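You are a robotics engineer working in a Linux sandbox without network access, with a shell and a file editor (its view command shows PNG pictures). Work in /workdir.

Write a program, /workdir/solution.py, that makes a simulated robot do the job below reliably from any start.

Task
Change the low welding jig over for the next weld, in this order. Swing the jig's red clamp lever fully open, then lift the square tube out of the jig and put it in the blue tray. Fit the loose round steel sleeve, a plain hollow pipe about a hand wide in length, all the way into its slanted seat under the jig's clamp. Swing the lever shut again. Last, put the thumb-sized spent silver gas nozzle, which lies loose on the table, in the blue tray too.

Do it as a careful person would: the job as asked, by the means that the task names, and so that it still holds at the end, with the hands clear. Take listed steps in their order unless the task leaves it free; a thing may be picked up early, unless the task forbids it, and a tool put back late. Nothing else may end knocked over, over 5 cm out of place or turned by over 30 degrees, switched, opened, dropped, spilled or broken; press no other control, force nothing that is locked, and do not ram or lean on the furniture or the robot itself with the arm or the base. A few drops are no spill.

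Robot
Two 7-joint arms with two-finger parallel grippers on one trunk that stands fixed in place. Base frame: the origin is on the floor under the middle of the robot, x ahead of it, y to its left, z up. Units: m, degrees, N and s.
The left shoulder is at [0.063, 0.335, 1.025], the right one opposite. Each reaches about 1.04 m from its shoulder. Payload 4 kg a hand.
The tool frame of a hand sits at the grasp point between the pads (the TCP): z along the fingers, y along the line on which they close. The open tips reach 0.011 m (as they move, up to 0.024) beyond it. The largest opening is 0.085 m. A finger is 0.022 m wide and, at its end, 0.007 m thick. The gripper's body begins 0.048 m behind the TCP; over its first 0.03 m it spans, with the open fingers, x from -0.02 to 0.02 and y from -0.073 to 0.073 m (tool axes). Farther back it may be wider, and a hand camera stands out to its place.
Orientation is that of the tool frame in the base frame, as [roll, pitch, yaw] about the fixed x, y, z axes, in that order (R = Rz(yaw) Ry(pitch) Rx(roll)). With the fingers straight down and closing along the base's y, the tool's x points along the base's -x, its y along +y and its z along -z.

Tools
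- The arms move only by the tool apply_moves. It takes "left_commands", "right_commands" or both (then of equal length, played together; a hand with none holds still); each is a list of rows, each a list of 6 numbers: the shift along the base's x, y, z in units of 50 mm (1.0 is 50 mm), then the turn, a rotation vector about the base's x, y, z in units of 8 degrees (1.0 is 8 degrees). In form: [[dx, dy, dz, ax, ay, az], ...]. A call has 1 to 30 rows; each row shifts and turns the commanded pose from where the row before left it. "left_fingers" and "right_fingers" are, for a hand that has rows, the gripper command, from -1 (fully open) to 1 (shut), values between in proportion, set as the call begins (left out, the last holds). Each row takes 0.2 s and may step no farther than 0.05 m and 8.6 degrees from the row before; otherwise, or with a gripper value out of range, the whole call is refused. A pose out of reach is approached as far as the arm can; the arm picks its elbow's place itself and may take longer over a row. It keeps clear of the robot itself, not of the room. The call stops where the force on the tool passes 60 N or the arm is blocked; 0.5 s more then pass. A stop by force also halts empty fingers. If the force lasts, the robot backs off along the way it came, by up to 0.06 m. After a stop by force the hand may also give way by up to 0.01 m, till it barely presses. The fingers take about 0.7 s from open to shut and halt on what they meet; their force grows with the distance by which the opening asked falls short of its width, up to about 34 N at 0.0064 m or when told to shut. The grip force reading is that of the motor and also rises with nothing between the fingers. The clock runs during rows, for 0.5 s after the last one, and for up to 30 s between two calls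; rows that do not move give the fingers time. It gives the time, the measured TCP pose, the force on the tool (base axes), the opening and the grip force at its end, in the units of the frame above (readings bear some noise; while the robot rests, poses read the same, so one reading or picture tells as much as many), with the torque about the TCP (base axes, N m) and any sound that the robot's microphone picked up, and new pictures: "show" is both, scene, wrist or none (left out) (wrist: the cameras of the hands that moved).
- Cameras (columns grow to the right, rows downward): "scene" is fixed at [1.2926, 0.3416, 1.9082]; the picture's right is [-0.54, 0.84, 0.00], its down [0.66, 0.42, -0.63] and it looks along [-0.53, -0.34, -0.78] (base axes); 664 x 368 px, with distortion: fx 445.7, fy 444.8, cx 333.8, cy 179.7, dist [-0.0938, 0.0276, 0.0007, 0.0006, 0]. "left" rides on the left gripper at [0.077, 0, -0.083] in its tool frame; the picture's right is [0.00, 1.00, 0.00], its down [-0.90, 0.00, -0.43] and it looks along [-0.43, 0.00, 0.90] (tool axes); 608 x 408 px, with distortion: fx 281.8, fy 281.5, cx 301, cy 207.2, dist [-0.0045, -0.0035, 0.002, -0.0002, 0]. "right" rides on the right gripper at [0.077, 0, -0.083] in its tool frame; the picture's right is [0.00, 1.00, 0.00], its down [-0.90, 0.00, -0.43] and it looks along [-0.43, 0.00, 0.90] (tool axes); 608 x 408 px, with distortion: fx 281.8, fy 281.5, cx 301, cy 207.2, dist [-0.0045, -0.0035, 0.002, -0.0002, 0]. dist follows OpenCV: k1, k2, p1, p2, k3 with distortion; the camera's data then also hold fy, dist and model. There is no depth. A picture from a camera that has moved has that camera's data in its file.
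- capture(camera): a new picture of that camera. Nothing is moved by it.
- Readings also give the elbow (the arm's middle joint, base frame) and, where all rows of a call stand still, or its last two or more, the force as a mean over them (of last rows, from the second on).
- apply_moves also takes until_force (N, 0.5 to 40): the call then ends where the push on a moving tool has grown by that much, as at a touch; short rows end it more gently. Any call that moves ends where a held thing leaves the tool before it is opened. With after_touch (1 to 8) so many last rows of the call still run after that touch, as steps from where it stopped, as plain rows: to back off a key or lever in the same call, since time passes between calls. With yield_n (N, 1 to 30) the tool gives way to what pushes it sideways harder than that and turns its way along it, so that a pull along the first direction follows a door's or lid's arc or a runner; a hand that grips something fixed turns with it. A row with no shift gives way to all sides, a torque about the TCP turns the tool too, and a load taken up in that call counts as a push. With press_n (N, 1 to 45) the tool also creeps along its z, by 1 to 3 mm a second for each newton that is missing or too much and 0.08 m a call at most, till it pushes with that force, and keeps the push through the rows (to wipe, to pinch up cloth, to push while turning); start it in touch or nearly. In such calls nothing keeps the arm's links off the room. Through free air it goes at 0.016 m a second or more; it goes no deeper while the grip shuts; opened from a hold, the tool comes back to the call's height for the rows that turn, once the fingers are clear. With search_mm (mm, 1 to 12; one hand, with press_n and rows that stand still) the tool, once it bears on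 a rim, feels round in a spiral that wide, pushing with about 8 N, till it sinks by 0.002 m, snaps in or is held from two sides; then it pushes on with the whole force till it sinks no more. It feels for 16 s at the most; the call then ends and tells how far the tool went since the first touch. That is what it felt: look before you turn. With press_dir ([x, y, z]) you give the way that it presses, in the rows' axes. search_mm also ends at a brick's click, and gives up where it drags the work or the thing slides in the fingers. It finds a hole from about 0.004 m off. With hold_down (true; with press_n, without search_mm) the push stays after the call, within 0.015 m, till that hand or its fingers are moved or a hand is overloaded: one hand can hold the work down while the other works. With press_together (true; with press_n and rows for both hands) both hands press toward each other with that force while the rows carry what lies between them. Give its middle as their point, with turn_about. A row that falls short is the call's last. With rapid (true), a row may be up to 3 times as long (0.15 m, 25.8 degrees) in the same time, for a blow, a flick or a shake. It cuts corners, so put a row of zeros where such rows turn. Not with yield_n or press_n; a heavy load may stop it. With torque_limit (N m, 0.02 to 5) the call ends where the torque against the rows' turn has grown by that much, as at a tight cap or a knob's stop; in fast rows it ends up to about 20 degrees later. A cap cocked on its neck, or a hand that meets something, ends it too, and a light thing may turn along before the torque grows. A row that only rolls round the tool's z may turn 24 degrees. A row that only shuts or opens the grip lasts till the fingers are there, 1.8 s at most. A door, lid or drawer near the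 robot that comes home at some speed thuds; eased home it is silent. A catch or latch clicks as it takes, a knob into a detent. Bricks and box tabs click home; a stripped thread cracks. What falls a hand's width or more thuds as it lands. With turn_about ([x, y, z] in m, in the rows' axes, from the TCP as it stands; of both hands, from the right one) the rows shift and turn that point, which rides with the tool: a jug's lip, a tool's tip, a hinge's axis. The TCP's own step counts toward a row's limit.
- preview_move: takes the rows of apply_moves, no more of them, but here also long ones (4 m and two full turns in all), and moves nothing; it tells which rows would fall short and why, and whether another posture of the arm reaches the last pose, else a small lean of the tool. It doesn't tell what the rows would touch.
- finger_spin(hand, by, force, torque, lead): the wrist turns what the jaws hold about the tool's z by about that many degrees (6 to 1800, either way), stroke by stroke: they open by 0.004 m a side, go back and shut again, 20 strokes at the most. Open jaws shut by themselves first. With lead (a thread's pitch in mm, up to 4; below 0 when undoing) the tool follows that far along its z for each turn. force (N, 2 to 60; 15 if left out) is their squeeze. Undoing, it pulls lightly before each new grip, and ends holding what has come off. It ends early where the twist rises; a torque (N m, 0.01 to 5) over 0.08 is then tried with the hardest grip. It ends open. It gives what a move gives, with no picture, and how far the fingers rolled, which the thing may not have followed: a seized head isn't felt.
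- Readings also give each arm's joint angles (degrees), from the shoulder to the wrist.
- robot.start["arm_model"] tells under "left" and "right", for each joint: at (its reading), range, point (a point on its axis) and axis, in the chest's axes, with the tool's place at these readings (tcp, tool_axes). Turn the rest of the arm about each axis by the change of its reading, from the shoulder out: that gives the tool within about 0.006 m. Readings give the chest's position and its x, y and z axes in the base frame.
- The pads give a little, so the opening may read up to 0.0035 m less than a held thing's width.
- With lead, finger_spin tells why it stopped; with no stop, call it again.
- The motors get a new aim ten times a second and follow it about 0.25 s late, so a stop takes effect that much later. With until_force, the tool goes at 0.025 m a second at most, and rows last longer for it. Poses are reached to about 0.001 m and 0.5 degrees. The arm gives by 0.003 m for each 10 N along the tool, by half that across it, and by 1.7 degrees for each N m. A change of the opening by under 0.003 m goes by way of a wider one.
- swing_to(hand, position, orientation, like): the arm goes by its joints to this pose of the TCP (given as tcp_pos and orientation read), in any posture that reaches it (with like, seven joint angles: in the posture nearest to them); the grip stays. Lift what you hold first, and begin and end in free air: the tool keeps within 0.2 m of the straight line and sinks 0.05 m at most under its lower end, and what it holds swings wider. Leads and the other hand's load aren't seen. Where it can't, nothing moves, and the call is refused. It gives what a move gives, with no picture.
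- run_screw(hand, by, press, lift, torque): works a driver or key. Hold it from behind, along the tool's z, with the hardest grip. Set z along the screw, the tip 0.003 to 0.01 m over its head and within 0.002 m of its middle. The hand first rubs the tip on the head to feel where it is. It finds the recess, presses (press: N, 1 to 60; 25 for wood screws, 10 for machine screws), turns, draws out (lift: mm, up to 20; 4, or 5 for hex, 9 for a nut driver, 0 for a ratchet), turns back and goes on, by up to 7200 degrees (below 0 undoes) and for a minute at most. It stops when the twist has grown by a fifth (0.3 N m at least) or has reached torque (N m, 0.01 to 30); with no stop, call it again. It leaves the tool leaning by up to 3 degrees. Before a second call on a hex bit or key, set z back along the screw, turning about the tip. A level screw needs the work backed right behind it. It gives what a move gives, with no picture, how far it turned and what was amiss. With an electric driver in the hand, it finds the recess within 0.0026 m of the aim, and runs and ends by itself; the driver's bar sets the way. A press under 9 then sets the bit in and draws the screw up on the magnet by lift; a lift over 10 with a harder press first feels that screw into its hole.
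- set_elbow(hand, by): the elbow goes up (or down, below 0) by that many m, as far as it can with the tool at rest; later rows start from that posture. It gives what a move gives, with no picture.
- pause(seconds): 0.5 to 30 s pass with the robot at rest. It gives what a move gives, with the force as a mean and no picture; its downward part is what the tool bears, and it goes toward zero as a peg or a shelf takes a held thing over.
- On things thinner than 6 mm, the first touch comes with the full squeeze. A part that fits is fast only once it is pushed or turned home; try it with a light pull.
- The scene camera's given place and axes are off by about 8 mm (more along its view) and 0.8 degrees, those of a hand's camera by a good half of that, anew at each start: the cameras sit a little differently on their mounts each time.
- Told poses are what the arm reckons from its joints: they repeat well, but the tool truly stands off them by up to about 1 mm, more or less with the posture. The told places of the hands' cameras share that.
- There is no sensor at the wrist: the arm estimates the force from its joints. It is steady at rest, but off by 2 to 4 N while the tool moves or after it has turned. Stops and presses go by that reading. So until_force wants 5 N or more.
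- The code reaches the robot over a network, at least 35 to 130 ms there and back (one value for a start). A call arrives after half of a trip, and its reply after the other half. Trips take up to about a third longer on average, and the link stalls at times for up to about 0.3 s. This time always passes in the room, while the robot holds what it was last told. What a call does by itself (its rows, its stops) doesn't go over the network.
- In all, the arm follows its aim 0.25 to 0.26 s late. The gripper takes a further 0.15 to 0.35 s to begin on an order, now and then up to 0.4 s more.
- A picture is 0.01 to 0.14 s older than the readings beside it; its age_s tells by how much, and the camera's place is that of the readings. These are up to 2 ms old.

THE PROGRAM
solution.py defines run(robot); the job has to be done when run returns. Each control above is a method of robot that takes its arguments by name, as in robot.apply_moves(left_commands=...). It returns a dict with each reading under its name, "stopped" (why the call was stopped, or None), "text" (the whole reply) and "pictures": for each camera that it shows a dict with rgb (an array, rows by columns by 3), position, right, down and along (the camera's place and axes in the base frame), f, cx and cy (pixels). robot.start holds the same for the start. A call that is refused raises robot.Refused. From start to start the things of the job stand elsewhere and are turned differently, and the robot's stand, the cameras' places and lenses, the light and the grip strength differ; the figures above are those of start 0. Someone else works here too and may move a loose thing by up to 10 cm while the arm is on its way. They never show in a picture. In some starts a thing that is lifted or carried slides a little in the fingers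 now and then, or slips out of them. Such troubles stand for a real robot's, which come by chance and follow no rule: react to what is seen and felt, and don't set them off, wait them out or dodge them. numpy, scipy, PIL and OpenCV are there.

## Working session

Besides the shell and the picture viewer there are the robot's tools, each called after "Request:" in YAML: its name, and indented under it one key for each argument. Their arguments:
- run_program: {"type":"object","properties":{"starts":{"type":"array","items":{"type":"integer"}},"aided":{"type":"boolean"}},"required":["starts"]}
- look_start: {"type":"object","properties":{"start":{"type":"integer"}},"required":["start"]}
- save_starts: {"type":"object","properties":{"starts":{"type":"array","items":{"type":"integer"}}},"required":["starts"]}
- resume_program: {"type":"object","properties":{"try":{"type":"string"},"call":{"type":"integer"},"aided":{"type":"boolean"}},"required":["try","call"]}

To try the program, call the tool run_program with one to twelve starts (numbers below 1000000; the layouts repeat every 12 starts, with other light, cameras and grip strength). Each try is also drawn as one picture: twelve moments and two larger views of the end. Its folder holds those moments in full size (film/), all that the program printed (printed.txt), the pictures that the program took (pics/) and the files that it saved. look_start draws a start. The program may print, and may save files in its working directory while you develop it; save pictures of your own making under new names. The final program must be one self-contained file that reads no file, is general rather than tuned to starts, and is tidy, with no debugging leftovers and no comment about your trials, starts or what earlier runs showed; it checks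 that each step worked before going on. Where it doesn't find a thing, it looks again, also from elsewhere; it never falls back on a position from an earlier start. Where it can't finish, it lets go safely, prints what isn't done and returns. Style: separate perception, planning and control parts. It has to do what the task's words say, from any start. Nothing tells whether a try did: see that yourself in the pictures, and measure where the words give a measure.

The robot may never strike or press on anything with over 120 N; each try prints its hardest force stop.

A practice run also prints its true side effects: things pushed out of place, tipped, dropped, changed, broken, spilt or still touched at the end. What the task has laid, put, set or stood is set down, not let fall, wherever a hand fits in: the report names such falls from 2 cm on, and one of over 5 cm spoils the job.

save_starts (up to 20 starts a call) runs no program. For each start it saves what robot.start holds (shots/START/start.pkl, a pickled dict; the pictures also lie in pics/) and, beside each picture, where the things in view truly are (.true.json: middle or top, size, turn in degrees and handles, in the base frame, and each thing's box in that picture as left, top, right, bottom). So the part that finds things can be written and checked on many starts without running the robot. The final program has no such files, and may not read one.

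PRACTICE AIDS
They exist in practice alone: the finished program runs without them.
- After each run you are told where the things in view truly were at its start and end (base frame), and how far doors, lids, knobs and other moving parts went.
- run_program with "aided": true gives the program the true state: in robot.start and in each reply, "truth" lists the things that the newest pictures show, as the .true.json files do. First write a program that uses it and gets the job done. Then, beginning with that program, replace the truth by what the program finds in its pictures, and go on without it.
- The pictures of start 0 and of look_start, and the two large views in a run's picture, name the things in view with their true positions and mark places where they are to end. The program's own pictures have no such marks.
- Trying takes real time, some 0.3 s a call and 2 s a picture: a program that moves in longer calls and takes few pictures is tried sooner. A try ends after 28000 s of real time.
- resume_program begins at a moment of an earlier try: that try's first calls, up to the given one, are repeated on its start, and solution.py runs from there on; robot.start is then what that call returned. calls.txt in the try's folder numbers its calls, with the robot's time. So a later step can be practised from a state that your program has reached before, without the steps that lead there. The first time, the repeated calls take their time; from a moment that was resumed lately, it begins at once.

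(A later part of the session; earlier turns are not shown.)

```bash
cd /workdir; cat src/c_perception.py
```

```text
# ======================================================================================
# Perception: outlines of known shapes are sought in the pictures and fitted to their edges.
# ======================================================================================

def ring(radius, z, count=32):
    angles = np.linspace(0, 2 * np.pi, count, endpoint=False)
    return np.column_stack([radius * np.cos(angles), radius * np.sin(angles), np.full(count, z)])


def rounded_rectangle(half_x, half_y, radius, z):
    points = ring(radius, z, 16) @ turn(Z, 11.25)[:3, :3].T
    return points + np.sign(points) * [half_x - radius, half_y - radius, 0]


def along_loop(loop, spacing):
    """Evenly spaced points on a closed line, and the line's direction at each."""
    steps = np.roll(loop, -1, 0) - loop
    ends = np.cumsum(norm(steps))
    way = np.arange(spacing / 2, ends[-1], spacing)
    k = np.searchsorted(ends, way)
    directions = unit(steps[k])
    return loop[k] + steps[k] - (ends[k] - way)[:, None] * directions, directions


class Body:
    """The outline of a convex body that has these corners."""

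    def __init__(self, corners, spacing):
        self.corners, self.spacing = np.concatenate(corners), spacing

    def outline(self, eye):
        """Points on the edges that an eye at this place sees, and the edges' directions."""
        seen = (self.corners - eye) @ frame(eye, -eye, np.array([0.53, 0.71, 0.13]))[:3, :3]
        flat = seen[:, :2] / np.maximum(seen[:, 2:], 0.005)
        loop = cv2.convexHull(np.float32(flat * 1000), returnPoints=False)[:, 0]
        return along_loop(self.corners[loop], self.spacing)


class SleeveOutline:
    """The sleeve's outline: the rims of the end that faces the eye, what shows behind them, or both."""

    def __init__(self, spacing, rims=True, rest=True):
        self.spacing, self.rims, self.rest = spacing, rims, rest
        self.outer, self.inner = (along_loop(ring(r, 0), spacing) for r in (SLEEVE_RADIUS, SLEEVE_BORE))

    def outline(self, eye):
        near = np.copysign(SLEEVE_LENGTH / 2, eye[2])
        facing = (abs(eye[2]) - SLEEVE_LENGTH / 2) / norm(eye)
        (outer, outer_way), (inner, inner_way) = self.outer, self.inner
        in_front = outer @ eye > SLEEVE_RADIUS ** 2

        def off_axis(points):
            """How far from the axis the lines of sight to the points pass the near end."""
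            return norm((points + (eye - points) * (near - points[:, 2:]) / (eye[2] - points[:, 2:]))[:, :2])

        parts = []
        if self.rims:
            shown = in_front | (facing > 0.15)
            parts.append((outer[shown] + near * Z, outer_way[shown]))
            if facing > 0.15:
                parts.append((inner + near * Z, inner_way))
        if self.rest:
            aside = np.degrees(np.arccos(min(1, SLEEVE_RADIUS / max(norm(eye[:2]), 1e-6))))
            count = int(SLEEVE_LENGTH * norm(eye[:2]) / norm(eye) / self.spacing) + 1
            sides = np.array([SLEEVE_RADIUS * heading(bearing(eye) + side) + z * Z
                              for side in (-aside, aside) for z in np.linspace(-0.9, 0.9, count) * near])
            points = np.r_[sides, outer[in_front] - near * Z]
            ways = np.r_[np.tile(Z, (len(sides), 1)), outer_way[in_front]]
            shown = off_axis(points) > SLEEVE_RADIUS + 0.0012 if facing > 0.15 else slice(None)
            parts.append((points[shown], ways[shown]))
            if facing > 0.15:
                shown = off_axis(inner - near * Z) < SLEEVE_BORE - 0.0012
                parts.append((inner[shown] - near * Z, inner_way[shown]))
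        return [np.concatenate(part) for part in zip(*parts)]


class StreakedSleeve(SleeveOutline):
    """The sleeve's outline and the glints that run along it. Lying down it mirrors the table, and its sides hardly show."""

    def outline(self, eye):
        points, directions = super().outline(eye)
        count = int(SLEEVE_LENGTH * norm(eye[:2]) / norm(eye) / 0.012) + 1
        glints = [SLEEVE_RADIUS * heading(bearing(eye) + side) + z * Z
                  for side in (-45, -22, 0, 22, 45) for z in np.linspace(-0.43, 0.43, count) * SLEEVE_LENGTH]
        return np.r_[points, glints], np.r_[directions, np.tile(Z, (len(glints), 1))]


class TubeOutline:
    """The edges of the tube's faces that are turned to the eye. The coped end is left out."""

    def __init__(self):
        half, end = TUBE_SIDE / 2 - 0.0005, TUBE_LENGTH / 2
        long = [(x, y, z) for x, y in product((-half, half), repeat=2) for z in np.arange(-0.108, end, 0.008)]
        across = np.linspace(-0.7, 0.7, 5) * half
        short = [(x, y, end) for y in (-half, half) for x in across]
        self.points = np.array(long + short + [(y, x, z) for x, y, z in short])
        self.directions = np.repeat([Z, X, Y], [len(long), len(short), len(short)], 0)
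        self.faces = np.sign(self.points) * (np.abs(self.points) >= [half, half, end])

    def outline(self, eye):
        shown = (self.faces * unit(eye - self.points) > 0.1).any(1)
        return self.points[shown], self.directions[shown]


class Lines:
    """Straight edges, given by their ends, that convex bodies may hide."""

    def __init__(self, ends, spacing, covers=()):
        self.faces = [ConvexHull(corners).equations for corners in covers]
        points, directions = [], []
        for a, b in ends:
            count = int(norm(b - a) / spacing)
            points.append(a + (np.arange(count)[:, None] + 0.5) / max(count, 1) * (b - a))
            directions.append(np.tile(unit(b - a), (count, 1)))
        self.points, self.directions = np.concatenate(points), np.concatenate(directions)

    def outline(self, eye):
        seen = np.ones(len(self.points), bool)
        for faces in self.faces:
            out = self.points @ faces[:, :3].T + faces[:, 3] + 0.0002
            rate = (eye - self.points) @ faces[:, :3].T
            crossing = -out / np.where(np.abs(rate) < 1e-12, 1e-12, rate)
            seen &= np.where(rate < 0, crossing, 0).max(1).clip(0) >= np.where(rate >= 0, crossing, 1).min(1)
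        return self.points[seen], self.directions[seen]


def prism_edges(solids):
    for solid in solids:
        one, other = np.split(solid, 2)
        yield from zip(np.r_[one, other, one], np.r_[np.roll(one, 1, 0), np.roll(other, 1, 0), other])


TRAY_OUTLINE = Body([rounded_rectangle(*TRAY_SIZE[:2] / 2, 0.012, z) for z in (0, TRAY_SIZE[2])], 0.012)
OUTLINES = {TUBE: TubeOutline(), SLEEVE: SleeveOutline(0.005)}
LYING_SLEEVE = StreakedSleeve(0.005)
JIG_OUTLINE = Lines(prism_edges(JIG_SOLIDS), 0.008, JIG_SOLIDS)
LOADED_JIG_OUTLINE = Lines(prism_edges(JIG_SOLIDS), 0.008, JIG_SOLIDS + [TUBE.corners(TUBE_IN_JIG)])
PADS_OUTLINE = Lines(np.r_[OPEN_PAD_EDGES, OPEN_PAD_EDGES * [1, -1, 1]], 0.0012)


def finger_hulls(opening):
    """Corners (tool frame) of convex bodies round the parts of the gripper that its camera sees."""
    y, tip = opening / 2, finger_reach(opening)
    pad = list(product((-0.012, 0.012), (y, y + 0.01), (tip, tip - 0.04)))
    links = list(product((-0.018, 0.018), (y + 0.001, y + 0.034), (tip - 0.036,)))
    links += list(product((-0.018, 0.02), (0.02, 0.085), (-0.052,)))
    return [np.array(part) * [1, side, 1] for part in (pad, links) for side in (-1, 1)]


DIRECTIONS = 12       # of edges that are told apart
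EDGE_FLOOR = 0.007    # change of brightness a pixel that is no more than grain


class View:
    """A picture without its lens distortion. mounts holds what is known of each camera's misplacement."""

    def __init__(self, picture, camera, mounts, opening=None):
        self.camera, self.mounts = camera, mounts
        self.told = frame(picture["position"], picture["along"], np.array(picture["right"]))
        self.focal = np.array([picture["f"], picture.get("fy", picture["f"])])
        self.centre = np.array([picture["cx"], picture["cy"]])
        lens = np.array([[self.focal[0], 0, self.centre[0]], [0, self.focal[1], self.centre[1]], [0, 0, 1]])
        rgb = cv2.undistort(np.asarray(picture["rgb"], np.uint8), lens, np.array(picture.get("dist", [0] * 5), float))
        self.rgb = np.float32(rgb) / 255
        self.image = np.sqrt(self.rgb + 0.01)
        self.usable = self.inside = np.pad(np.ones(np.subtract(rgb.shape[:2], 12), bool), 6)
        if opening is not None:
            for hull in finger_hulls(opening):
                in_camera = apply(inverse(CAMERA @ self.mount), hull)
                self.usable = self.usable & ~self._covered(in_camera, 4)

    @property
    def mount(self):
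        return self.mounts.get(self.camera, np.eye(4))

    @property
    def at(self):
        return self.told @ self.mount

    def pixels(self, points):
        """Where points given in the camera's frame show."""
        return points[..., :2] / np.maximum(points[..., 2:], 0.003) * self.focal + self.centre

    def project(self, points):
        return self.pixels(apply(inverse(self.at), points))

    def rays(self, pixels):
        return unit(np.column_stack([(pixels - self.centre) / self.focal, np.ones(len(pixels))])) @ self.at[:3, :3].T

    def index(self, pixels):
        """Rows and columns of the pixels; those outside the picture fall on its unusable border."""
        height, width = self.usable.shape
        return np.clip(pixels[..., 1] + 0.5, 0, height - 1).astype(int), np.clip(pixels[..., 0] + 0.5, 0, width - 1).astype(int)

    def shows(self, points):
        return self.usable[self.index(self.project(points))]

    def _covered(self, points, margin):
        hull = cv2.convexHull(np.clip(self.pixels(points), -5000, 5000).astype(np.int32))
        mask = cv2.fillConvexPoly(np.zeros(self.usable.shape, np.uint8), hull, 1)
        return cv2.dilate(mask, np.ones((2 * margin + 1,) * 2, np.uint8)) > 0

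    def without(self, corners):
        """This view, less what a convex body with these corners covers."""
        view = copy(self)
        view.usable = self.usable & ~self._covered(apply(inverse(self.at), corners), 3)
        return view

    def of_hand(self):
        """This view with the fingers in it, and with the tool's frame in place of the base's."""
        view = copy(self)
        view.told, view.usable = CAMERA, self.inside
        return view

    def tinted(self, colour):
        """This view with no edges but those round a colour."""
        view = copy(self)
        view.__dict__.pop("edges", None)
        view.image = np.dstack([0.3 * colour(self.rgb)] * 3).astype(np.float32)
        return view

    @cached_property
    def edges(self):
        """For each direction, how clearly an edge runs that way near each pixel (0 to 1)."""
        smooth = cv2.GaussianBlur(self.image, (0, 0), 0.7)
        gx, gy = (cv2.Sobel(smooth, -1, *order, scale=1 / 8) for order in ((1, 0), (0, 1)))
        xx, xy, yy = (cv2.GaussianBlur((a * b).mean(2), (0, 0), 1.0) for a, b in ((gx, gx), (gx, gy), (gy, gy)))
        around = cv2.GaussianBlur(xx + yy, (0, 0), 3.0)
        maps = []
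        for angle in np.arange(DIRECTIONS) * np.pi / DIRECTIONS:
            along = xx * np.cos(angle) ** 2 + 2 * xy * np.cos(angle) * np.sin(angle) + yy * np.sin(angle) ** 2
            clear = np.maximum(xx + yy - 5 * along, 0)
            maps.append(np.minimum(clear / (0.6 * (xx + yy) + 0.6 * around + EDGE_FLOOR ** 2), 1).astype(np.float32))
        return np.array(maps)

    def trace(self, model, seen_at):
        """The model's outline at a pose in the camera's frame: points, pixels, directions in the picture."""
        points, directions = model.outline(inverse(seen_at)[:3, 3])
        pixels = self.pixels(apply(seen_at, points))
        return points, pixels, unit(self.pixels(apply(seen_at, points + 0.001 * directions)) - pixels)

    def match(self, model, seen_at, reach):
        """Points of the outline, the edges found within reach (pixels) of them, and the outline's normals."""
        points, pixels, tangents = self.trace(model, seen_at)
        usable = self.usable[self.index(pixels)]
        points, pixels, tangents = points[usable], pixels[usable], tangents[usable]
        normals = tangents @ [[0, 1], [-1, 0]]
        if not len(points):
            return points, pixels, normals
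        across, along = np.arange(-reach - 3, reach + 3.1, 0.5), np.arange(-3, 3.1)
        grid = pixels[:, None, None] + across[:, None, None] * normals[:, None, None] + along[:, None] * tangents[:, None, None]
        values = cv2.remap(self.image, np.float32(grid).reshape(len(points), -1, 2), None, cv2.INTER_LINEAR,
                           borderMode=cv2.BORDER_REPLICATE).reshape(*grid.shape[:3], 3).mean(2)
        slope = (ndimage.gaussian_filter1d(values, 1.0, axis=1, order=1) ** 2).sum(2)
        slope = np.sqrt(ndimage.gaussian_filter1d(slope, 2.0, axis=1))
        peak = (slope * np.exp(-0.5 * (across / reach) ** 2))[:, 6:-6].argmax(1) + 6
        before, top, after = (slope[np.arange(len(points)), peak + k] for k in (-1, 0, 1))
        offset = across[peak] + 0.5 * np.clip(0.5 * (before - after) / (before - 2 * top + after - 1e-9), -0.5, 0.5)
        found = (top >= before) & (top >= after) & (top > 0.008)
        return points[found], (pixels + offset[:, None] * normals)[found], normals[found]


def support(views, model, at, shifts=np.zeros((1, 3))):
    """How well the pictures bear out the model at this pose, for each shift of it (0 to 1)."""
    total, seen, whole = np.zeros(len(shifts)), np.zeros(len(shifts)), 1
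    for view in views:
        seen_at = inverse(view.at) @ at
        points, _, tangents = view.trace(model, seen_at)
        way = np.round(np.arctan2(tangents[:, 1], tangents[:, 0]) * DIRECTIONS / np.pi).astype(int) % DIRECTIONS
        rows, columns = view.index(view.pixels(apply(seen_at, points) + (shifts @ view.at[:3, :3])[:, None]))
        usable = view.usable[rows, columns]
        total += (view.edges[way, rows, columns] * usable).sum(1)
        seen += usable.sum(1)
        whole = max(whole, len(points))
    return total / np.maximum(seen + 0.2 * whole, 0.8 * whole)


def cube_grid(across, up, step):
    """Shifts that go this far to all sides and this far up and down."""
    flat, high = (np.arange(-round(half / step), round(half / step) + 1) * step for half in (across, up))
    return np.array(list(product(flat, flat, high)))


def best_first(found):
    return sorted(found, key=lambda item: -item[0])


def search(views, model, anchors, shifts, count, apart=0.015):
    """The best-supported poses among the anchors, each moved by each shift; no two at one place."""
    found = []
    for anchor in anchors:
        scores = support(views, model, anchor, shifts)
        found.append((scores.max(), moved(anchor, shifts[scores.argmax()])))
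    best = []
    for _, at in best_first(found):
        if len(best) < count and all(distance(at, other) > apart for other in best):
            best.append(at)
    return best


def fit(sights, spread, reaches):
    """The parameters that lay outlines on the pictures' edges.

    Each sight is a view, a model and a function of the parameters and the view that gives the model's
    pose in the camera's frame. spread is how far from zero each parameter may well be.
    """
    x = np.zeros(len(spread))
    for reach in reaches:
        matches = [view.match(model, seen_at(x * spread, view), reach) for view, model, seen_at in sights]

        def misfit(x, matches=matches, soft=0.3 * reach):
            off = np.concatenate([((view.pixels(apply(seen_at(x * spread, view), points)) - edges) * normals).sum(1)
                                  for (view, _, seen_at), (points, edges, normals) in zip(sights, matches)])
            return np.r_[0.7 * x, np.sign(off) * soft * np.sqrt(np.log1p((off / soft) ** 2))]

        x = least_squares(misfit, x, max_nfev=8).x
    return x * spread


def refine(views, model, at, spread, reaches=(4, 3, 2, 2)):
    """The pose fitted to the pictures; spread is that of its shift and its turn, in the base's axes."""
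    def seen_at(p, view):
        return inverse(view.at) @ stepped(at, p[:3], p[3:])

    change = fit([(view, model, seen_at) for view in views], np.array(spread), reaches)
    return stepped(at, change[:3], change[3:])


def ramp(value, low, high):
    return np.clip((value - low) / (high - low), 0, 1)


def redness(rgb):
    r, g, b = np.moveaxis(rgb, -1, 0)
    return ramp((r - g) / (r + 0.06), 0.35, 0.5) * ramp((g - b) / (r + 0.06), 0.22, 0.12)


def blueness(rgb):
    r, _, b = np.moveaxis(rgb, -1, 0)
    return ramp((b - r) / (b + 0.06), 0.2, 0.42)


def patches(view, colour, least):
    """The pixels (column, row) of each patch of a colour, the largest first."""
    labels, count = ndimage.label((colour(view.rgb) > 0.5) & view.usable)
    sizes = np.bincount(labels.ravel(), minlength=count + 1)[1:]
    return [np.argwhere(labels == k + 1)[:, ::-1].astype(float) for k in np.argsort(-sizes)[:10] if sizes[k] >= least]


def on_plane(view, pixels, point, normal):
    rays, eye = view.rays(pixels), view.at[:3, 3]
    return eye + rays * ((point - eye) @ normal / (rays @ normal))[:, None]


# ---- the jig

def handle_places(views):
    """Places at which two views show a red patch of the size of the lever's handle."""
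    sightings = [(view, view.rays(patch.mean(0)[None])[0], len(patch) / view.focal.prod())
                 for view in views for patch in patches(view, redness, 12)]
    area = 2 * HANDLE_RADIUS * (HANDLE_SPAN[1] - HANDLE_SPAN[0])
    places = []
    for pair in combinations(sightings, 2):
        eyes, rays = np.array([s[0].at[:3, 3] for s in pair]), np.array([s[1] for s in pair])
        if not 8 < angle_between(*rays) < 165:
            continue
        ranges = np.linalg.lstsq(np.column_stack([rays[0], -rays[1]]), eyes[1] - eyes[0], rcond=None)[0]
        ends = eyes + ranges[:, None] * rays
        sizes = np.array([s[2] for s in pair]) * ranges ** 2 / area
        if ranges.min() > 0.1 and norm(ends[0] - ends[1]) < 0.04 and 0.2 < sizes.min() and sizes.max() < 2.5:
            place = np.average(ends, 0, weights=1 / ranges ** 2)
            if norm(place[:2]) < 1.3 and all(norm(place - other) > 0.015 for other in places):
                places.append(place)
    return places


def find_jig(views):
    """The pose of the loaded jig, as far as distant pictures tell it; or None."""
    near = [view for view in views if view.camera != "scene"]
    shifts = cube_grid(0.02, 0.025, 0.005)
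    best, best_score = None, 0.16
    for place in handle_places(views):
        seeing = [view for view in near if any(
            norm(patch.mean(0) - view.project(place)) < 20 for patch in patches(view, redness, 12))]
        foot = place - LEVER_PIVOT - np.mean(HANDLE_SPAN) * Z
        anchors = [pose(foot) @ turn(Z, yaw) for yaw in np.arange(-45, 46, 3)]
        for jig in search(seeing, LOADED_JIG_OUTLINE, anchors, shifts, 1):
            score = support(seeing, LOADED_JIG_OUTLINE, jig)[0]
            if score > best_score:
                best, best_score = jig, score
    return best


def rough_mount(view):
    """A hand camera's misplacement, as far as the open fingers in its picture tell it."""
    shifts = cube_grid(0.017, 0.022, 0.001)
    scores = support([view.of_hand()], PADS_OUTLINE, np.eye(4), -shifts @ CAMERA[:3, :3].T)
    return view.mount @ pose(shifts[np.argmax(scores * np.exp(-norm(shifts / 0.04) ** 2))])


def survey_jig(views, jig):
    """The loaded jig's pose and the hand cameras' misplacements, fitted together to near pictures.

    The open fingers show in them too, which ties each camera to its tool.
    """
    cameras = sorted({view.camera for view in views})
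    anchors = [jig @ turn(Z, yaw) for yaw in np.arange(-3, 4)]
    jig = search(views, LOADED_JIG_OUTLINE, anchors, cube_grid(0.015, 0.021, 0.003), 1)[0]

    def mount(p, view):
        return stepped(view.mount, *p.reshape(-1, 2, 3)[1 + cameras.index(view.camera)])

    def jig_seen(p, view):
        return inverse(view.told @ mount(p, view)) @ stepped(jig, p[:3], p[3:6])

    def pads_seen(p, view):
        return inverse(view.told @ mount(p, view))

    sights = [(view, LOADED_JIG_OUTLINE, jig_seen) for view in views]
    sights += [(view.of_hand(), PADS_OUTLINE, pads_seen) for view in views]
    spread = np.r_[0.01, 0.01, 0.01, 0, 0, 0.03, ([0.003] * 3 + [0.01] * 3) * len(cameras)]
    p = fit(sights, spread, (6, 6, 5, 4, 3, 3, 2, 2, 1.5))
    return stepped(jig, p[:3], p[3:6]), {view.camera: mount(p, view) for view in views}


def lever_angle(view, jig):
    """How far the lever stands open, in degrees; None if the picture doesn't show its handle."""
    for patch in patches(view, redness, 40):
        points = apply(inverse(lever_pose(jig, 0)), on_plane(view, patch, jig[:3, 3], jig[:3, 0]))
        middle = points.mean(0)
        if abs(norm(middle) - np.mean(HANDLE_SPAN)) < 0.015 and middle[2] > 0:
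            return np.degrees(np.arctan2(-middle[1], middle[2]))
    return None


# ---- the tray

def find_tray(views, table):
    """The pose of the blue tray on a table of this height, or None."""
    places = [on_plane(view, patch, (table + 0.015) * Z, Z).mean(0) for view in views
              for patch in patches(view, blueness, 800)[:2]]
    views = [view.tinted(blueness) for view in views]
    anchors = [pose(np.r_[place[:2], table]) @ turn(Z, yaw) for place in places if norm(place[:2]) < 1.2
               for yaw in range(0, 180, 3)]
    for tray in search(views, TRAY_OUTLINE, anchors, cube_grid(0.08, 0, 0.004), 3):
        tray = refine(views, TRAY_OUTLINE, tray, (0.01, 0.01, 0, 0, 0, 0.05), (8, 5, 3))
        if support(views, TRAY_OUTLINE, tray)[0] > 0.35:
            return tray
    return None


# ---- loose things

LIKELY = {TUBE: 0.3, SLEEVE: 0.33, NOZZLE: 0.25}    # support from which a closer look is worth while
SURE = {TUBE: 0.4, SLEEVE: 0.45, NOZZLE: 0.42}      # support from which near pictures are believed
SEARCH_STEPS = {TUBE: 0.004, SLEEVE: 0.0025}


def is_upright(at):
    return abs(at[2, 2]) > 0.95


def looks(shape, at):
    """The edges by which the tube or the sleeve is known at this pose."""
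    return LYING_SLEEVE if shape is SLEEVE and abs(at[2, 2]) < 0.5 else OUTLINES[shape]


def follow(views, shape, at, level=True):
    """The support and the fitted pose of the tube or the sleeve that is about here."""
    if level:
        spread = (0.004, 0.004, 0.0005, 0, 0, 0 if is_upright(at) else 0.1)
    else:
        spread = (0.004, 0.004, 0.004, 0.05, 0.05, 0.05)
    at = refine(views, OUTLINES[shape], at, spread, (3, 2, 2))
    slides = np.arange(-0.03, 0.03, 0.001) if shape is TUBE else np.zeros(1)
    shifts = slides[:, None] * at[:3, 2]
    scores = support(views, looks(shape, at), at, shifts)
    return scores.max(), moved(at, shifts[scores.argmax()])


def find_resting(views, shape, upright, middle, half):
    """Likely poses, with their support, of the tube or the sleeve on a level surface round a point.

    The tube's square end is taken to point to the left rather than to the right, as it does in the jig.
    """
    step = SEARCH_STEPS[shape]
    yaws = np.arange(0, 180, 180 / round(shape.length / step))
    ways = [pose(shape.length / 2 * Z)] if upright else [frame(shape.width / 2 * Z, heading(a), Z) for a in yaws]
    cells = [middle + shift for shift in cube_grid(half, 0, 0.06)]
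    anchors = [moved(at, cell) for cell in cells if any(view.shows(cell) for view in views) for at in ways]
    found = search(views, looks(shape, ways[0]), anchors, cube_grid(0.03, 0, step), 12)
    return [follow(views, shape, at) for at in found]


def find_aslant(views, shape, at, rises):
    """Support and pose of what the first view shows as if it were here, though it may lie higher and aslant."""
    sight = views[0].at[:3, 3] - at[:3, 3]
    across = X if is_upright(at) else np.cross(at[:3, 2], Z)
    anchors = [stepped(at, rise * sight / sight[2], np.radians(tilt) * unit(across))
               for rise in rises for tilt in range(-24, 25, 3)]
    at = search(views, looks(shape, at), anchors, cube_grid(0.015, 0, SEARCH_STEPS[shape]), 1)[0]
    return follow(views, shape, at, level=False)


def strip_contrast(plan, yaw):
    """For each place of a plan view (1 mm a pixel): how clearly a bright strip of the nozzle's size lies there."""
    size = int(np.hypot(*plan.shape))
    warp = cv2.getRotationMatrix2D(tuple(np.subtract(plan.shape[::-1], 1) / 2), yaw, 1)
    warp[:, 2] += np.subtract(size, plan.shape[::-1]) / 2
    turned = cv2.warpAffine(plan, warp, (size, size), borderMode=cv2.BORDER_REPLICATE)
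    core, flank, end = (cv2.blur(turned, box) for box in ((15, 9), (15, 5), (5, 11)))

    def at(image, along, across):
        return np.roll(image, (-across, -along), (0, 1))

    contrasts = [at(core, along, 0) - at(flank, along, across) for along in (-16, 0, 16) for across in (-11, 11)]
    contrasts += [np.abs(at(end, 21 * side, 0) - at(end, 32 * side, 0)) for side in (-1, 1) for _ in range(2)]
    score = 1 / np.mean(1 / (np.clip(contrasts, 0, 0.6) + 0.02), 0) - 0.02
    return cv2.warpAffine(score, warp, plan.shape[::-1], flags=cv2.INTER_LINEAR | cv2.WARP_INVERSE_MAP) / 0.6


def find_nozzle(views, middle, half):
    """Likely poses, with their support, of the silver nozzle on a level surface round a point."""
    x, y = np.meshgrid(*[np.arange(-half - 0.04, half + 0.04, 0.001)] * 2)
    points = middle + np.dstack([x, y, np.full(x.shape, 1.5 * NOZZLE_RADIUS)])
    yaws = np.arange(0, 180, 6)
    total, seen = np.zeros((len(yaws), *x.shape), np.float32), np.zeros(x.shape)
    for view in views:
        pixels = view.project(points)
        plan = cv2.remap(np.log(view.rgb.min(2) + 0.03), np.float32(pixels), None, cv2.INTER_LINEAR)
        usable = ndimage.minimum_filter(view.usable[view.index(pixels)], 19)
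        total += np.array([strip_contrast(plan, yaw) for yaw in yaws]) * usable
        seen += usable
    scores = np.pad((total.max(0) / (seen + 0.2))[40:-40, 40:-40], 40)
    peaks = np.argwhere((scores == ndimage.maximum_filter(scores, 31)) & (scores > 0))
    return [(scores[r, c], frame(points[r, c] - 0.5 * NOZZLE_RADIUS * Z, heading(yaws[total[:, r, c].argmax()]), Z))
            for r, c in peaks]


def shows_blue(view, points):
    return blueness(view.rgb[view.index(view.project(points))]).mean() > 0.4


def find_loose(views, shape, middle, half):
    """Likely poses, with their support and best first, of a thing on a level surface round a point."""
    if shape is NOZZLE:
        return best_first(find_nozzle(views, middle, half))
    ways = (True, False) if shape is SLEEVE else (False,)
    found = [item for upright in ways for item in find_resting(views, shape, upright, middle, half)]
    return best_first(item for item in found if not shows_blue(views[0], np.linspace(*shape.ends(item[1]), 9)))


def pin_down(views, shape, at):
    """The pose of a thing that the first of two near views showed about here; None if they don't bear it out."""
    below = at[:3, 3] - (shape.length if is_upright(at) else shape.width) / 2 * Z
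    found = find_loose(views, shape, below, 0.025)
    if found and found[0][0] > SURE[shape] + 0.08:
        return found[0][1]
    if shape is NOZZLE:
        sight = views[0].at[:3, 3] - below
        for rise in (0.014, 0.027):
            found += find_nozzle(views, below + rise * sight / sight[2], 0.025)
    else:
        found.append(find_aslant(views, shape, at, np.arange(0, 0.11, 0.005)))
    return next((at for score, at in best_first(found) if score > SURE[shape]), None)


def is_still_at(view, shape, at):
    """Whether a near picture shows the thing at this pose."""
    if shape is NOZZLE:
        return any(score > 0.2 and distance(seen, at) < 0.01 and abs(seen[:3, 2] @ at[:3, 2]) > 0.94
                   and norm(np.cross(seen[:3, 3] - at[:3, 3], at[:3, 2])) < 0.005
                   for score, seen in find_nozzle([view], at[:3, 3] - NOZZLE_RADIUS * Z, 0.03))
    shifts = cube_grid(0.015, 0.001, 0.001)
    scores = support([view], looks(shape, at), at, shifts)
    here = scores[norm(shifts) < 0.0045].max()
    return here > LIKELY[shape] and (shape is TUBE or here > 0.88 * scores.max())


def sleeve_at_seat(views, jig):
    """The pose of the sleeve in or on its seat; None if it isn't there."""
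    seated = jig @ SLEEVE_IN_JIG
    anchors = [backed(seated, -out) for out in np.arange(-0.004, 0.03, 0.002)]
    at = search(views, OUTLINES[SLEEVE], anchors, cube_grid(0.004, 0, 0.001), 1)[0]
    score, at = follow(views, SLEEVE, at, level=False)
    return at if score > LIKELY[SLEEVE] else None


def sleeve_in_hand(view, expected):
    """The pose, in the tool's frame, of the gripped sleeve, which may have slid or turned."""
    views, top = [view.of_hand()], SLEEVE_LENGTH / 2 * Z
    rims, rest, whole = SleeveOutline(0.002, rest=False), SleeveOutline(0.002, rims=False), SleeveOutline(0.002)
    shifts = cube_grid(0.025, 0.025, 0.0006)
    at = search(views, rims, [expected], shifts[np.abs(shifts[:, 1]) < 0.0013], 1)[0]
    at = refine(views, rims, at, (0.002, 0.001, 0.002, 0, 0, 0), (4, 3, 2))
    if support(views, rims, at)[0] < 0.35:
        return expected
    angles = np.arange(-20, 20.1, 0.4)
    tilted = [at @ pose(top) @ turn(at[1, :3], angle) @ pose(-top) for angle in angles]
    trust = np.exp(-(angles / 25) ** 2) * (3 + np.exp(-(angles / 3) ** 2))
    at = tilted[np.argmax(trust * [support(views, rest, T)[0] for T in tilted])]
    return refine(views, whole, at, (0.001, 0.001, 0.001, 0.01, 0.01, 0.01), (2, 2))
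```

```bash
cd /workdir; cat src/a_geometry.py; cat src/d_planning.py
```

```text
"""Change the welding jig over: lever open, tube out, sleeve in, lever shut, nozzle away.

The parts, in order: geometry, shapes, perception, planning, control, the job.
Lengths are in metres, poses are 4 x 4 matrices in the robot's base frame.
"""
from contextlib import suppress
from copy import copy
from dataclasses import dataclass
from functools import cached_property, partial
from itertools import combinations, cycle, product

import cv2
import numpy as np
from scipy import ndimage
from scipy.optimize import least_squares
from scipy.spatial import ConvexHull
from scipy.spatial.transform import Rotation


class Trouble(Exception):
    """A step did not go as it should."""


# ======================================================================================
# Geometry
# ======================================================================================

X, Y, Z = np.eye(3)


def norm(v):
    return np.linalg.norm(v, axis=-1)


def unit(v):
    return np.asarray(v, float) / np.maximum(norm(v), 1e-12)[..., None]


def pose(place=(0, 0, 0), axes=np.eye(3)):
    T = np.eye(4)
    T[:3, :3], T[:3, 3] = axes, place
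    return T


def turn(axis, degrees):
    """A pure rotation about an axis through the origin."""
    return pose(axes=Rotation.from_rotvec(unit(axis) * np.radians(degrees)).as_matrix())


def frame(place, z, x):
    """The pose with this z axis whose x axis is as near to x as can be."""
    z = unit(z)
    x = unit(x - z * (z @ x))
    return pose(place, np.column_stack([x, np.cross(z, x), z]))


def inverse(T):
    return np.linalg.inv(T)


def moved(T, shift):
    """The pose shifted along the base's axes."""
    T = T.copy()
    T[..., :3, 3] += shift
    return T


def backed(T, way):
    """The pose drawn back along its own z axis."""
    return moved(T, -way * T[..., :3, 2])


def apply(T, points):
    return np.asarray(points) @ np.swapaxes(T[..., :3, :3], -1, -2) + (
        T[:3, 3] if T.ndim == 2 else T[..., None, :3, 3])


def difference(A, B):
    """The shift and the rotation vector (base axes) that lead from pose A to pose B."""
    spin = B[..., :3, :3] @ np.swapaxes(A[..., :3, :3], -1, -2)
    return B[..., :3, 3] - A[..., :3, 3], Rotation.from_matrix(spin).as_rotvec()


def stepped(T, shift, spin):
    T = moved(T, shift)
    T[..., :3, :3] = Rotation.from_rotvec(spin).as_matrix() @ T[..., :3, :3]
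    return T


def angle_between(a, b):
    return np.degrees(np.arccos(np.clip(unit(a) @ unit(b), -1, 1)))


def roll_pitch_yaw(T):
    """In degrees; holds also where the pitch is a right angle."""
    yaw = bearing(T[:3, 0])
    rest = turn(Z, -yaw) @ T
    roll, pitch = np.degrees([np.arctan2(-rest[1, 2], rest[1, 1]), np.arctan2(-rest[2, 0], rest[0, 0])])
    return [float(roll), float(pitch), float(yaw)]


def heading(degrees):
    return np.array([np.cos(np.radians(degrees)), np.sin(np.radians(degrees)), 0.0])


def bearing(v):
    return np.degrees(np.arctan2(v[1], v[0]))


def distance(A, B):
    return norm(A[:3, 3] - B[:3, 3])


# ======================================================================================
# Planning
# ======================================================================================

class Arm:
    """Kinematics of one arm, for many postures (rows of seven angles in radians) at once."""

    def __init__(self, start, name):
        model = start["arm_model"][name]
        chest = pose(start["chest position"], np.transpose(start["chest axes"]))
        self.given = np.radians(model["at"])
        self.low, self.high = np.radians(model["range"]).T
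        self.points = apply(chest, model["point"])
        self.axes = unit(np.array(model["axis"]) @ chest[:3, :3].T)
        tool_axes = np.array(model["tool_axes"])
        self.tool = chest @ frame(model["tcp"], tool_axes[2], tool_axes[0])
        self.shoulder = self.points[1]
        self.cross = np.cross(np.eye(3), self.axes[:, None])

    def chain(self, q):
        """The joints' places and axes, and the tool's pose."""
        R, p = np.tile(np.eye(3), (len(q), 1, 1)), np.zeros((len(q), 3))
        points, axes = [], []
        for point, axis, K, angle in zip(self.points, self.axes, self.cross, (q - self.given).T):
            points.append(R @ point + p)
            axes.append(R @ axis)
            angle = angle[:, None, None]
            R = R @ (np.eye(3) + np.sin(angle) * K + (1 - np.cos(angle)) * (K @ K))
            p = points[-1] - R @ point
        T = np.tile(np.eye(4), (len(q), 1, 1))
        T[:, :3, :3], T[:, :3, 3] = R, p
        return np.stack(points, 1), np.stack(axes, 1), T @ self.tool

    def tool_at(self, q):
        return self.chain(q[None])[2][0]

    def solve(self, q, goals, rounds, damping=1e-5):
        """Bring the tool to the goals by the least joint motion; also tells which got there."""
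        for _ in range(rounds):
            points, axes, T = self.chain(q)
            J = np.concatenate([np.cross(axes, T[:, None, :3, 3] - points), axes], 2)
            error = np.concatenate(difference(T, goals), 1)[..., None]
            step = (J @ np.linalg.solve(J.transpose(0, 2, 1) @ J + damping * np.eye(6), error))[..., 0]
            q = q + step / np.maximum(1, np.abs(step).max(1, keepdims=True) / 0.5)
        shift, spin = difference(self.chain(q)[2], goals)
        return q, (norm(shift) < 0.001) & (norm(spin) < 0.005)

    def slack(self, q):
        """How far each joint is from the end of its range, in degrees."""
        return np.degrees(np.minimum(q - self.low, self.high - q))

    def may_reach(self, goals):
        wrist = norm(backed(goals, 0.31)[..., :3, 3] - self.shoulder)
        return (wrist > 0.25) & (wrist < 0.732)

    def postures(self, goals, now, tries):
        """Many postures that reach the goals: the goal's index for each, and the postures."""
        index = np.repeat(np.arange(len(goals)), tries)
        q = np.radians(np.random.default_rng(0).uniform(
            (-60, -10, -70, 40, -170, -90, -170), (60, 80, 70, 130, 170, 90, 170), (len(index), 7)))
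        toward = backed(goals, 0.31)[index, :3, 3] - self.shoulder
        q[:, 0] += np.arctan2(toward[:, 1], toward[:, 0]) * self.axes[0, 2]
        q[::tries] = now
        q, _ = self.solve(q, goals[index], 14, damping=2e-3)
        q, reached = self.solve(q, goals[index], 4)
        q = (q + np.pi) % (2 * np.pi) - np.pi
        keep = reached & (self.slack(q).min(1) > MIN_SLACK)
        return index[keep], q[keep]

    def link_balls(self, points):
        """Balls round the upper arm and the forearm."""
        shoulder, elbow, wrist = points[:, 1, None], points[:, 3, None], points[:, 5, None]
        upper, fore = np.linspace(0.3, 1, 6)[:, None], np.linspace(0.2, 1, 6)[:, None]
        centres = np.concatenate([shoulder + upper * (elbow - shoulder), elbow + fore * (wrist - elbow)], 1)
        return centres, np.array([0.05] * 5 + [0.068] + [0.05] * 5 + [0.056])

    def column(self):
        return rod(self.shoulder - 0.28 * Z, self.shoulder, 0.06)

    def blocks(self, q):
        """This arm as an obstacle to the other one."""
        points, _, T = (a[0] for a in self.chain(q[None]))
        return [self.column(), rod(points[1], points[3], 0.075), rod(points[3], points[5], 0.07),
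                rod(points[5], T[:3, 3], 0.08), rod(*apply(T, [(0.07, 0, -0.09), (0.06, 0, -0.15)]), 0.06)]


MIN_SLACK = 6.0                                     # degrees that every joint keeps in hand
LEAST_GAPS = np.array([0.012, 0.005, 0.0005, 0.004])  # for links, hand, fingers and load
GOOD_GAPS = np.array([0.05, 0.025, 0.008, 0.025])


def gap_to(blocks, centres, radii):
    """The least gap between the blocks and each set of balls."""
    flat = centres.reshape(-1, 3).astype(np.float32)
    low, high = flat.min(0) - 0.13, flat.max(0) + 0.13
    least = np.ones(len(flat), np.float32)
    for b in blocks:
        extent = np.abs(b.at[:3, :3]) @ b.half + b.radius
        if np.any(b.at[:3, 3] + extent < low) or np.any(b.at[:3, 3] - extent > high):
            continue
        out = np.abs((flat - np.float32(b.at[:3, 3])) @ np.float32(b.at[:3, :3])) - np.float32(b.half)
        np.maximum(out, 0, out=out)
        np.minimum(least, np.sqrt(np.einsum("ij,ij->i", out, out)) - b.radius, out=least)
    return (least.reshape(centres.shape[:-1]) - radii).min(-1)


def hand_gaps(T, blocks, opening):
    """Gaps of the hand's body and of the fingers at these tool poses."""
    return [gap_to(blocks, apply(T, balls[:, :3]), balls[:, 3]) for balls in (HAND_BALLS, finger_balls(opening))]


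def gaps(arm, q, blocks, opening, load=None):
    """Gaps of links, hand, fingers and load. load is a Shape and its poses in the tool's frame."""
    points, _, T = arm.chain(q)
    links, radii = arm.link_balls(points)
    near_hand = blocks + [arm.column()]
    hand, fingers = hand_gaps(T, near_hand, opening)
    folded = norm(apply(T, HAND_BALLS[::2, :3])[:, :, None] - links[:, None, :5]).min((1, 2)) - 0.11
    carried = np.ones(len(q))
    if load is not None:
        balls = load[0].balls()
        carried = gap_to(near_hand, apply(T @ load[1], balls[:, :3]), balls[:, 3])
    return np.stack([gap_to(blocks, links, radii), np.minimum(hand, folded), fingers, carried], 1)


def strain(arm, q, gap):
    """What speaks against postures with these gaps; infinite where they won't do at all."""
    slack = arm.slack(q)
    cost = (np.clip(1 - slack / 25, 0, 1) ** 2).sum(1) * 2 + (np.clip(1 - gap / GOOD_GAPS, 0, 1) ** 2).sum(1) * 1.5
    return np.where((slack.min(1) > MIN_SLACK) & (gap > LEAST_GAPS).all(1), cost, np.inf)


@dataclass
class Leg:
    """A straight move of the tool to a goal, with the things to keep clear of on the way."""
    goal: np.ndarray
    opening: float
    blocks: list
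    load: tuple = None


@dataclass
class Option:
    """One way to do something: legs, of which the first only names where the tool begins."""
    legs: list
    cost: float = 0.0
    place: np.ndarray = None    # where the thing that is carried goes


def rehearse(arm, q, options):
    """The cost of following each option's legs from its posture. All have like legs."""
    cost = np.array([o.cost for o in options], float)
    q = q.copy()
    at = np.array([o.legs[0].goal for o in options])
    for k, leg in enumerate(options[0].legs[1:], 1):
        goals = np.array([o.legs[k].goal for o in options])
        held = np.array([o.legs[k].load[1] for o in options]) if leg.load else None
        shift, spin = difference(at, goals)
        steps = int(max(norm(shift).max() / 0.02, norm(spin).max() / 0.07)) + 1
        worst = np.zeros(len(q))
        for s in np.arange(1, steps + 1) / steps:
            on = np.isfinite(cost + worst)
            if not on.any():
                return cost + worst
            new, reached = arm.solve(q[on], stepped(at[on], s * shift[on], s * spin[on]), 2)
            jump = np.abs(new - q[on]).max(1)
            gap = gaps(arm, new, leg.blocks, leg.opening, leg.load and (leg.load[0], held[on]))
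            worst[on] = np.maximum(worst[on], np.where(reached & (jump < 0.3), strain(arm, new, gap), np.inf))
            cost[on] += 0.15 * jump + 4 * np.maximum(jump - 0.13, 0)
            q[on] = new
        cost += worst / np.sqrt(len(options[0].legs) - 1)
        at = goals
    return cost


def rank(arm, now, options, tries=16, keep=500):
    """The options that the arm can follow, best first, as (cost, option, starting posture)."""
    options = [o for o in options if arm.may_reach(np.array([leg.goal for leg in o.legs])).all()]
    for k in range(len(options[0].legs) if options else 0):
        if options:
            leg = options[0].legs[k]
            hand, fingers = hand_gaps(np.array([o.legs[k].goal for o in options]), leg.blocks, leg.opening)
            options = [o for o, ok in zip(options, (hand > LEAST_GAPS[1]) & (fingers > LEAST_GAPS[2])) if ok]
    options = sorted(options, key=lambda o: o.cost)[:160]
    if not options:
        return []
    index, q = arm.postures(np.array([o.legs[0].goal for o in options]), now, max(tries, 160 // len(options)))
    if not len(q):
        return []
    first = options[0].legs[0]
    load = first.load and (first.load[0], np.array([options[i].legs[0].load[1] for i in index]))
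    cost = strain(arm, q, gaps(arm, q, first.blocks, first.opening, load))
    cost += 0.2 * np.abs(q - now).max(1) + 0.15 * np.abs(q[:, 2]) + 0.1 * np.abs(q[:, 4]) + 2 * (q[:, 1] < -0.7)
    best = [k for k in np.argsort(cost + [options[i].cost for i in index])[:keep] if np.isfinite(cost[k])]
    if not best:
        return []
    chosen, q = [options[i] for i in index[best]], q[best]
    cost = cost[best] + rehearse(arm, q, chosen)
    return [(cost[k], chosen[k], q[k]) for k in np.argsort(cost) if np.isfinite(cost[k])]


def joint_way(arm, start, goal, leg):
    """Postures to swing through from start to goal, clear of the leg's blocks; None if there are none."""
    def gap(q):
        return gaps(arm, q, leg.blocks, leg.opening, leg.load)

    wanted = np.minimum([0.03, 0.025, 0.025, 0.02], gap(np.array([start, goal])).min(0) - 0.003)

    def free(a, b):
        a, b = np.broadcast_arrays(np.atleast_2d(a), np.atleast_2d(b))
        ok = np.ones(len(a), bool)
        steps = int(np.abs(b - a)[:, :6].max() / 0.035 + np.abs(b - a)[:, 6].max() / 0.2) + 2
        shares = np.linspace(0, 1, steps + 1)
        for some in np.array_split(np.random.default_rng(0).permutation(shares), 1 if len(a) == 1 else 8):
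            if ok.any() and len(some):
                q = a[ok, None] + some[:, None] * (b - a)[ok, None]
                ok[ok] = (gap(q.reshape(-1, 7)) > wanted).reshape(len(q), -1).all(1)
        return ok

    if free(start, goal)[0]:
        return [goal]
    rng = np.random.default_rng(0)
    from_start, to_goal = np.empty((0, 7)), np.empty((0, 7))
    for spread in (0.2, 0.4, 0.7, 1.0):
        via = start + rng.uniform(0, 1, (150, 1)) * (goal - start) + rng.normal(0, spread, (150, 7))
        via = via[(arm.slack(via).min(1) > MIN_SLACK) & (gap(via) > wanted + 0.02).all(1)]
        if not len(via):
            continue
        ahead, behind = free(start, via), free(via, goal)
        if (ahead & behind).any():
            via = via[ahead & behind]
            return [via[np.argmin(norm(via - start) + norm(via - goal))], goal]
        from_start, to_goal = np.r_[from_start, via[ahead]], np.r_[to_goal, via[behind]]
    pairs = sorted(product(from_start, to_goal), key=lambda p: norm(np.diff([start, *p, goal], axis=0)).sum())[:300]
    if pairs:
        ok = free(*np.swapaxes(pairs, 0, 1))
        if ok.any():
            return [*pairs[np.argmax(ok)], goal]
    return None


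# ---- tool poses for each kind of work

APPROACH = 0.11      # from how far the fingers come up to a thing
CARRY_HEIGHT = 0.07  # of a thing over its place in the tray
LEVER_OPENING, LEVER_GRIP, LEVER_OVERTRAVEL = 0.05, 0.019, 3.0
SEAT_OPENING = 0.052
# The cheeks leave the sleeve 1.5 mm to either side; these aims across the seat are tried in turn.
SEAT_AIMS = np.array([-1, -2.5, 0.5, -1.7, -0.3, -4, 2, -5.5, 3.5]) / 1000


def view_pose(target, azimuth, elevation, way, roll=0):
    """The tool's pose from which its camera looks at the target, heading and dipping as given."""
    along = heading(azimuth) * np.cos(np.radians(elevation)) - Z * np.sin(np.radians(elevation))
    return frame(target - way * along, along, heading(azimuth - 90)) @ turn(Z, roll) @ inverse(CAMERA)


def view_options(target, azimuth, elevation, way, roll, blocks):
    """Ways to look at the target from about the side, height and distance wished for."""
    options = []
    for swing, dip, back in product((0, -15, 15, -35, 35, -60, 60), (0, -12, 12, -25, 25), (0, 0.06, 0.14)):
        T = view_pose(target, azimuth + swing, elevation + dip, way + back, roll)
        sight = target + np.linspace(0.35, 1, 20)[:, None] * ((T @ CAMERA)[:3, 3] - target)
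        if gap_to(blocks, sight[None], 0.0)[0] > 0.02:
            options.append(Option([Leg(T, FULL_OPENING, blocks)], abs(swing) / 25 + abs(dip) / 20 + back * 10))
    return options


def lookout_options(side, aside, inward, blocks):
    """Ways to hold a hand high beside the trunk, clear of the work and looking at it."""
    options = []
    for x, y, z, swing, dip in product((0.28, 0.33), (-0.06, 0, 0.08), (0, -0.07), (-15, 0, 15), (0, 10, 20)):
        T = view_pose(np.array([x, side * (aside + y), 1.32 + z]), -side * (inward + swing), 60 + dip, 0)
        options.append(Option([Leg(T, FULL_OPENING, blocks)], 5 * (abs(y) + abs(z)) + (abs(swing) + dip) / 20))
    return options


def grip_pose(along, lean, spin, depth=0.0):
    """A grip in a thing's frame, at a point on its axis.

    The fingers close across the axis. With no lean they point square at it, else they lean
    toward the thing's -z end; the camera is toward its +z end. spin turns the grip about the axis.
    """
    return pose(along * Z) @ turn(Z, spin) @ turn(Y, lean) @ frame(depth * X, X, Z)


def lever_options(jig, start, end, blocks):
    """Ways to take the handle from the front and swing it from one angle to the other."""
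    angles = np.linspace(start, end + np.copysign(LEVER_OVERTRAVEL, end - LEVER_SWING / 2), 9)
    before, after = (blocks + lever_blocks(jig, a) for a in (start, end))
    options = []
    for lean, camera_below, side in product((0, -15, 15, 30), (0, 180), (0, 180)):
        grip = grip_pose(0.066, lean, side, -0.004) @ turn(Z, camera_below)
        arc = [lever_pose(jig, a) @ grip for a in angles]
        legs = [Leg(backed(arc[0], 0.08), LEVER_OPENING, before), Leg(arc[0], LEVER_OPENING, before)]
        legs += [Leg(T, LEVER_GRIP, blocks) for T in arc[1:]]
        legs += [Leg(backed(arc[-1], 0.08), LEVER_OPENING, after)]
        options.append(Option(legs, abs(lean) / 30 + camera_below / 180))
    return options


def round_grips(shape, at, along, leans):
    """Grips (pose, cost) on a round thing that stands or lies at this pose; the finger tips stay off the table."""
    standing = abs(at[2, 2]) > 0.5
    balls = finger_balls(shape.width)
    for flip in (0, 180):
        end = at @ turn(X, flip)
        if standing and end[2, 2] < 0:
            continue
        from_above = np.degrees(np.arctan2(-end[2, 1], -end[2, 0]))
        spins = [(s, 0) for s in range(0, 360, 15)] if standing else [
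            (from_above + s, abs(s) / 10) for s in (0, -10, 10, -20, 20, -30, 30)]
        for (spin, cost), (lean, lean_cost) in product(spins, leans.items()):
            grip = turn(X, flip) @ grip_pose(along, lean, spin)
            if not standing:
                lowest = (apply(at @ grip, balls[:, :3])[:, 2] - balls[:, 3]).min()
                too_low = at[2, 3] - shape.width / 2 + 0.002 - lowest
                grip = backed(grip, max(0.0, too_low) / max(-(at @ grip)[2, 2], 0.3))
            yield grip, cost + lean_cost


def pick_legs(shape, at, grip, opening, lift, shift, blocks):
    """Come up to the thing, close on it, lift it and carry it a little way."""
    T, with_thing = at @ grip, blocks + [shape.block(at)]
    return [Leg(backed(T, APPROACH), opening, with_thing), Leg(T, opening, with_thing),
            Leg(moved(T, lift * Z), shape.width, blocks),
            Leg(moved(T, lift * Z + shift), shape.width, blocks, (shape, inverse(grip)))]


def tray_legs(shape, place, grip, blocks):
    """Carry the thing over its place in the tray, lower it and leave."""
    T = place @ grip
    return [Leg(moved(T, CARRY_HEIGHT * Z), shape.width, blocks, (shape, inverse(grip))),
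            Leg(moved(T, 0.012 * Z), shape.width, blocks),
            Leg(moved(backed(T, 0.03), 0.07 * Z), shape.width + 0.02, blocks)]


def has_room(shape, place, blocks):
    balls = shape.balls()
    return gap_to(blocks, apply(moved(place, 0.02 * Z), balls[:, :3])[None], balls[:, 3])[0] > 0.006


def tube_options(jig, tray, at, blocks):
    """Ways to take the tube at its point of balance and lay it in the tray."""
    lift = max(0.045, tray[2, 3] + TUBE_SIDE / 2 + CARRY_HEIGHT - at[2, 3])
    along = 0 if tray[:3, 0] @ at[:3, 2] > 0 else 180
    options = []
    for lean, spin, flip, aside, back in product((0, -20, 20), (0, 90, 180, 270), (0, 180), (-0.05, 0.05), (0, 0.1)):
        grip = pose(TUBE_BALANCE * Z) @ turn(X, flip) @ grip_pose(0, lean, spin, -0.007 - abs(lean) / 8000)
        place = tray @ frame((0, aside, TRAY_FLOOR + TUBE_SIDE / 2), heading(along), Z)
        place = min((place @ turn(Z, roll) for roll in (0, 90, 180, 270)), key=lambda P: (P @ grip)[2, 2])
        if has_room(TUBE, place, blocks):
            legs = pick_legs(TUBE, at, grip, 0.066, lift, -back * jig[:3, 0], blocks)
            options.append(Option(legs + tray_legs(TUBE, place, grip, blocks), abs(lean) / 20, place))
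    return options


def nozzle_options(tray, at, blocks):
    """Ways to take the nozzle and lay it in the tray."""
    places = [(pose(apply(tray, (along, aside, TRAY_FLOOR + NOZZLE_RADIUS))) @ turn(Z, swing) @ pose(axes=at[:3, :3]),
               abs(along) * 3 + abs(swing) / 150)
              for along, aside, swing in product((0, -0.07, 0.07), (-0.045, 0.045), (0, -45, 45))]
    places = [(place, cost) for place, cost in places if has_room(NOZZLE, place, blocks)]
    grips = round_grips(NOZZLE, at, 0, {0: 0, -15: 0.1, -30: 0.4, 15: 0.3, 30: 0.7, -40: 1.0})
    return [Option(pick_legs(NOZZLE, at, grip, 0.045, 0.065, np.zeros(3), blocks)
                   + tray_legs(NOZZLE, place, grip, blocks), cost + place_cost, place)
            for (grip, cost), (place, place_cost) in product(grips, places)]


def seating_pose(seat, held):
    """The tool's pose when the sleeve, held thus in the tool's frame, is in this seat."""
    return seat @ pose(SLEEVE_LENGTH / 2 * Z) @ inverse(frame(held[:3, 3], held[:3, 2], Z))


def sleeve_options(jig, at, blocks):
    """Ways to take the sleeve near one end, carry it round to the jig's front and set it in its seat."""
    options = []
    grips = round_grips(SLEEVE, at, 0.026, {30: 0, 45: 0.5, 15: 0.7, 0: 1.5})
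    for (grip, cost), spin, back in product(grips, (0, -15, 15), (0, 0.07)):
        held = inverse(grip) if inverse(grip)[0, 2] > 0 else inverse(grip) @ turn(X, 180)
        seat = jig @ SEAT @ turn(Z, spin)
        T = seating_pose(seat, held)
        over, load = moved(T, 0.055 * seat[:3, 2]), (SLEEVE, held)
        shift = -back * unit((at @ grip)[:3, 2] * [1, 1, 0]) if is_upright(at) else back * Z
        legs = pick_legs(SLEEVE, at, grip, 0.07, 0.05, shift, blocks) + [
            Leg(moved(over, -0.12 * jig[:3, 0]), SLEEVE.width, blocks, load), Leg(over, SLEEVE.width, blocks, load),
            Leg(T, SLEEVE.width, blocks), Leg(backed(T, 0.08), SEAT_OPENING, blocks)]
        options.append(Option(legs, cost + abs(spin) / 30 + back, seat))
    return options
```

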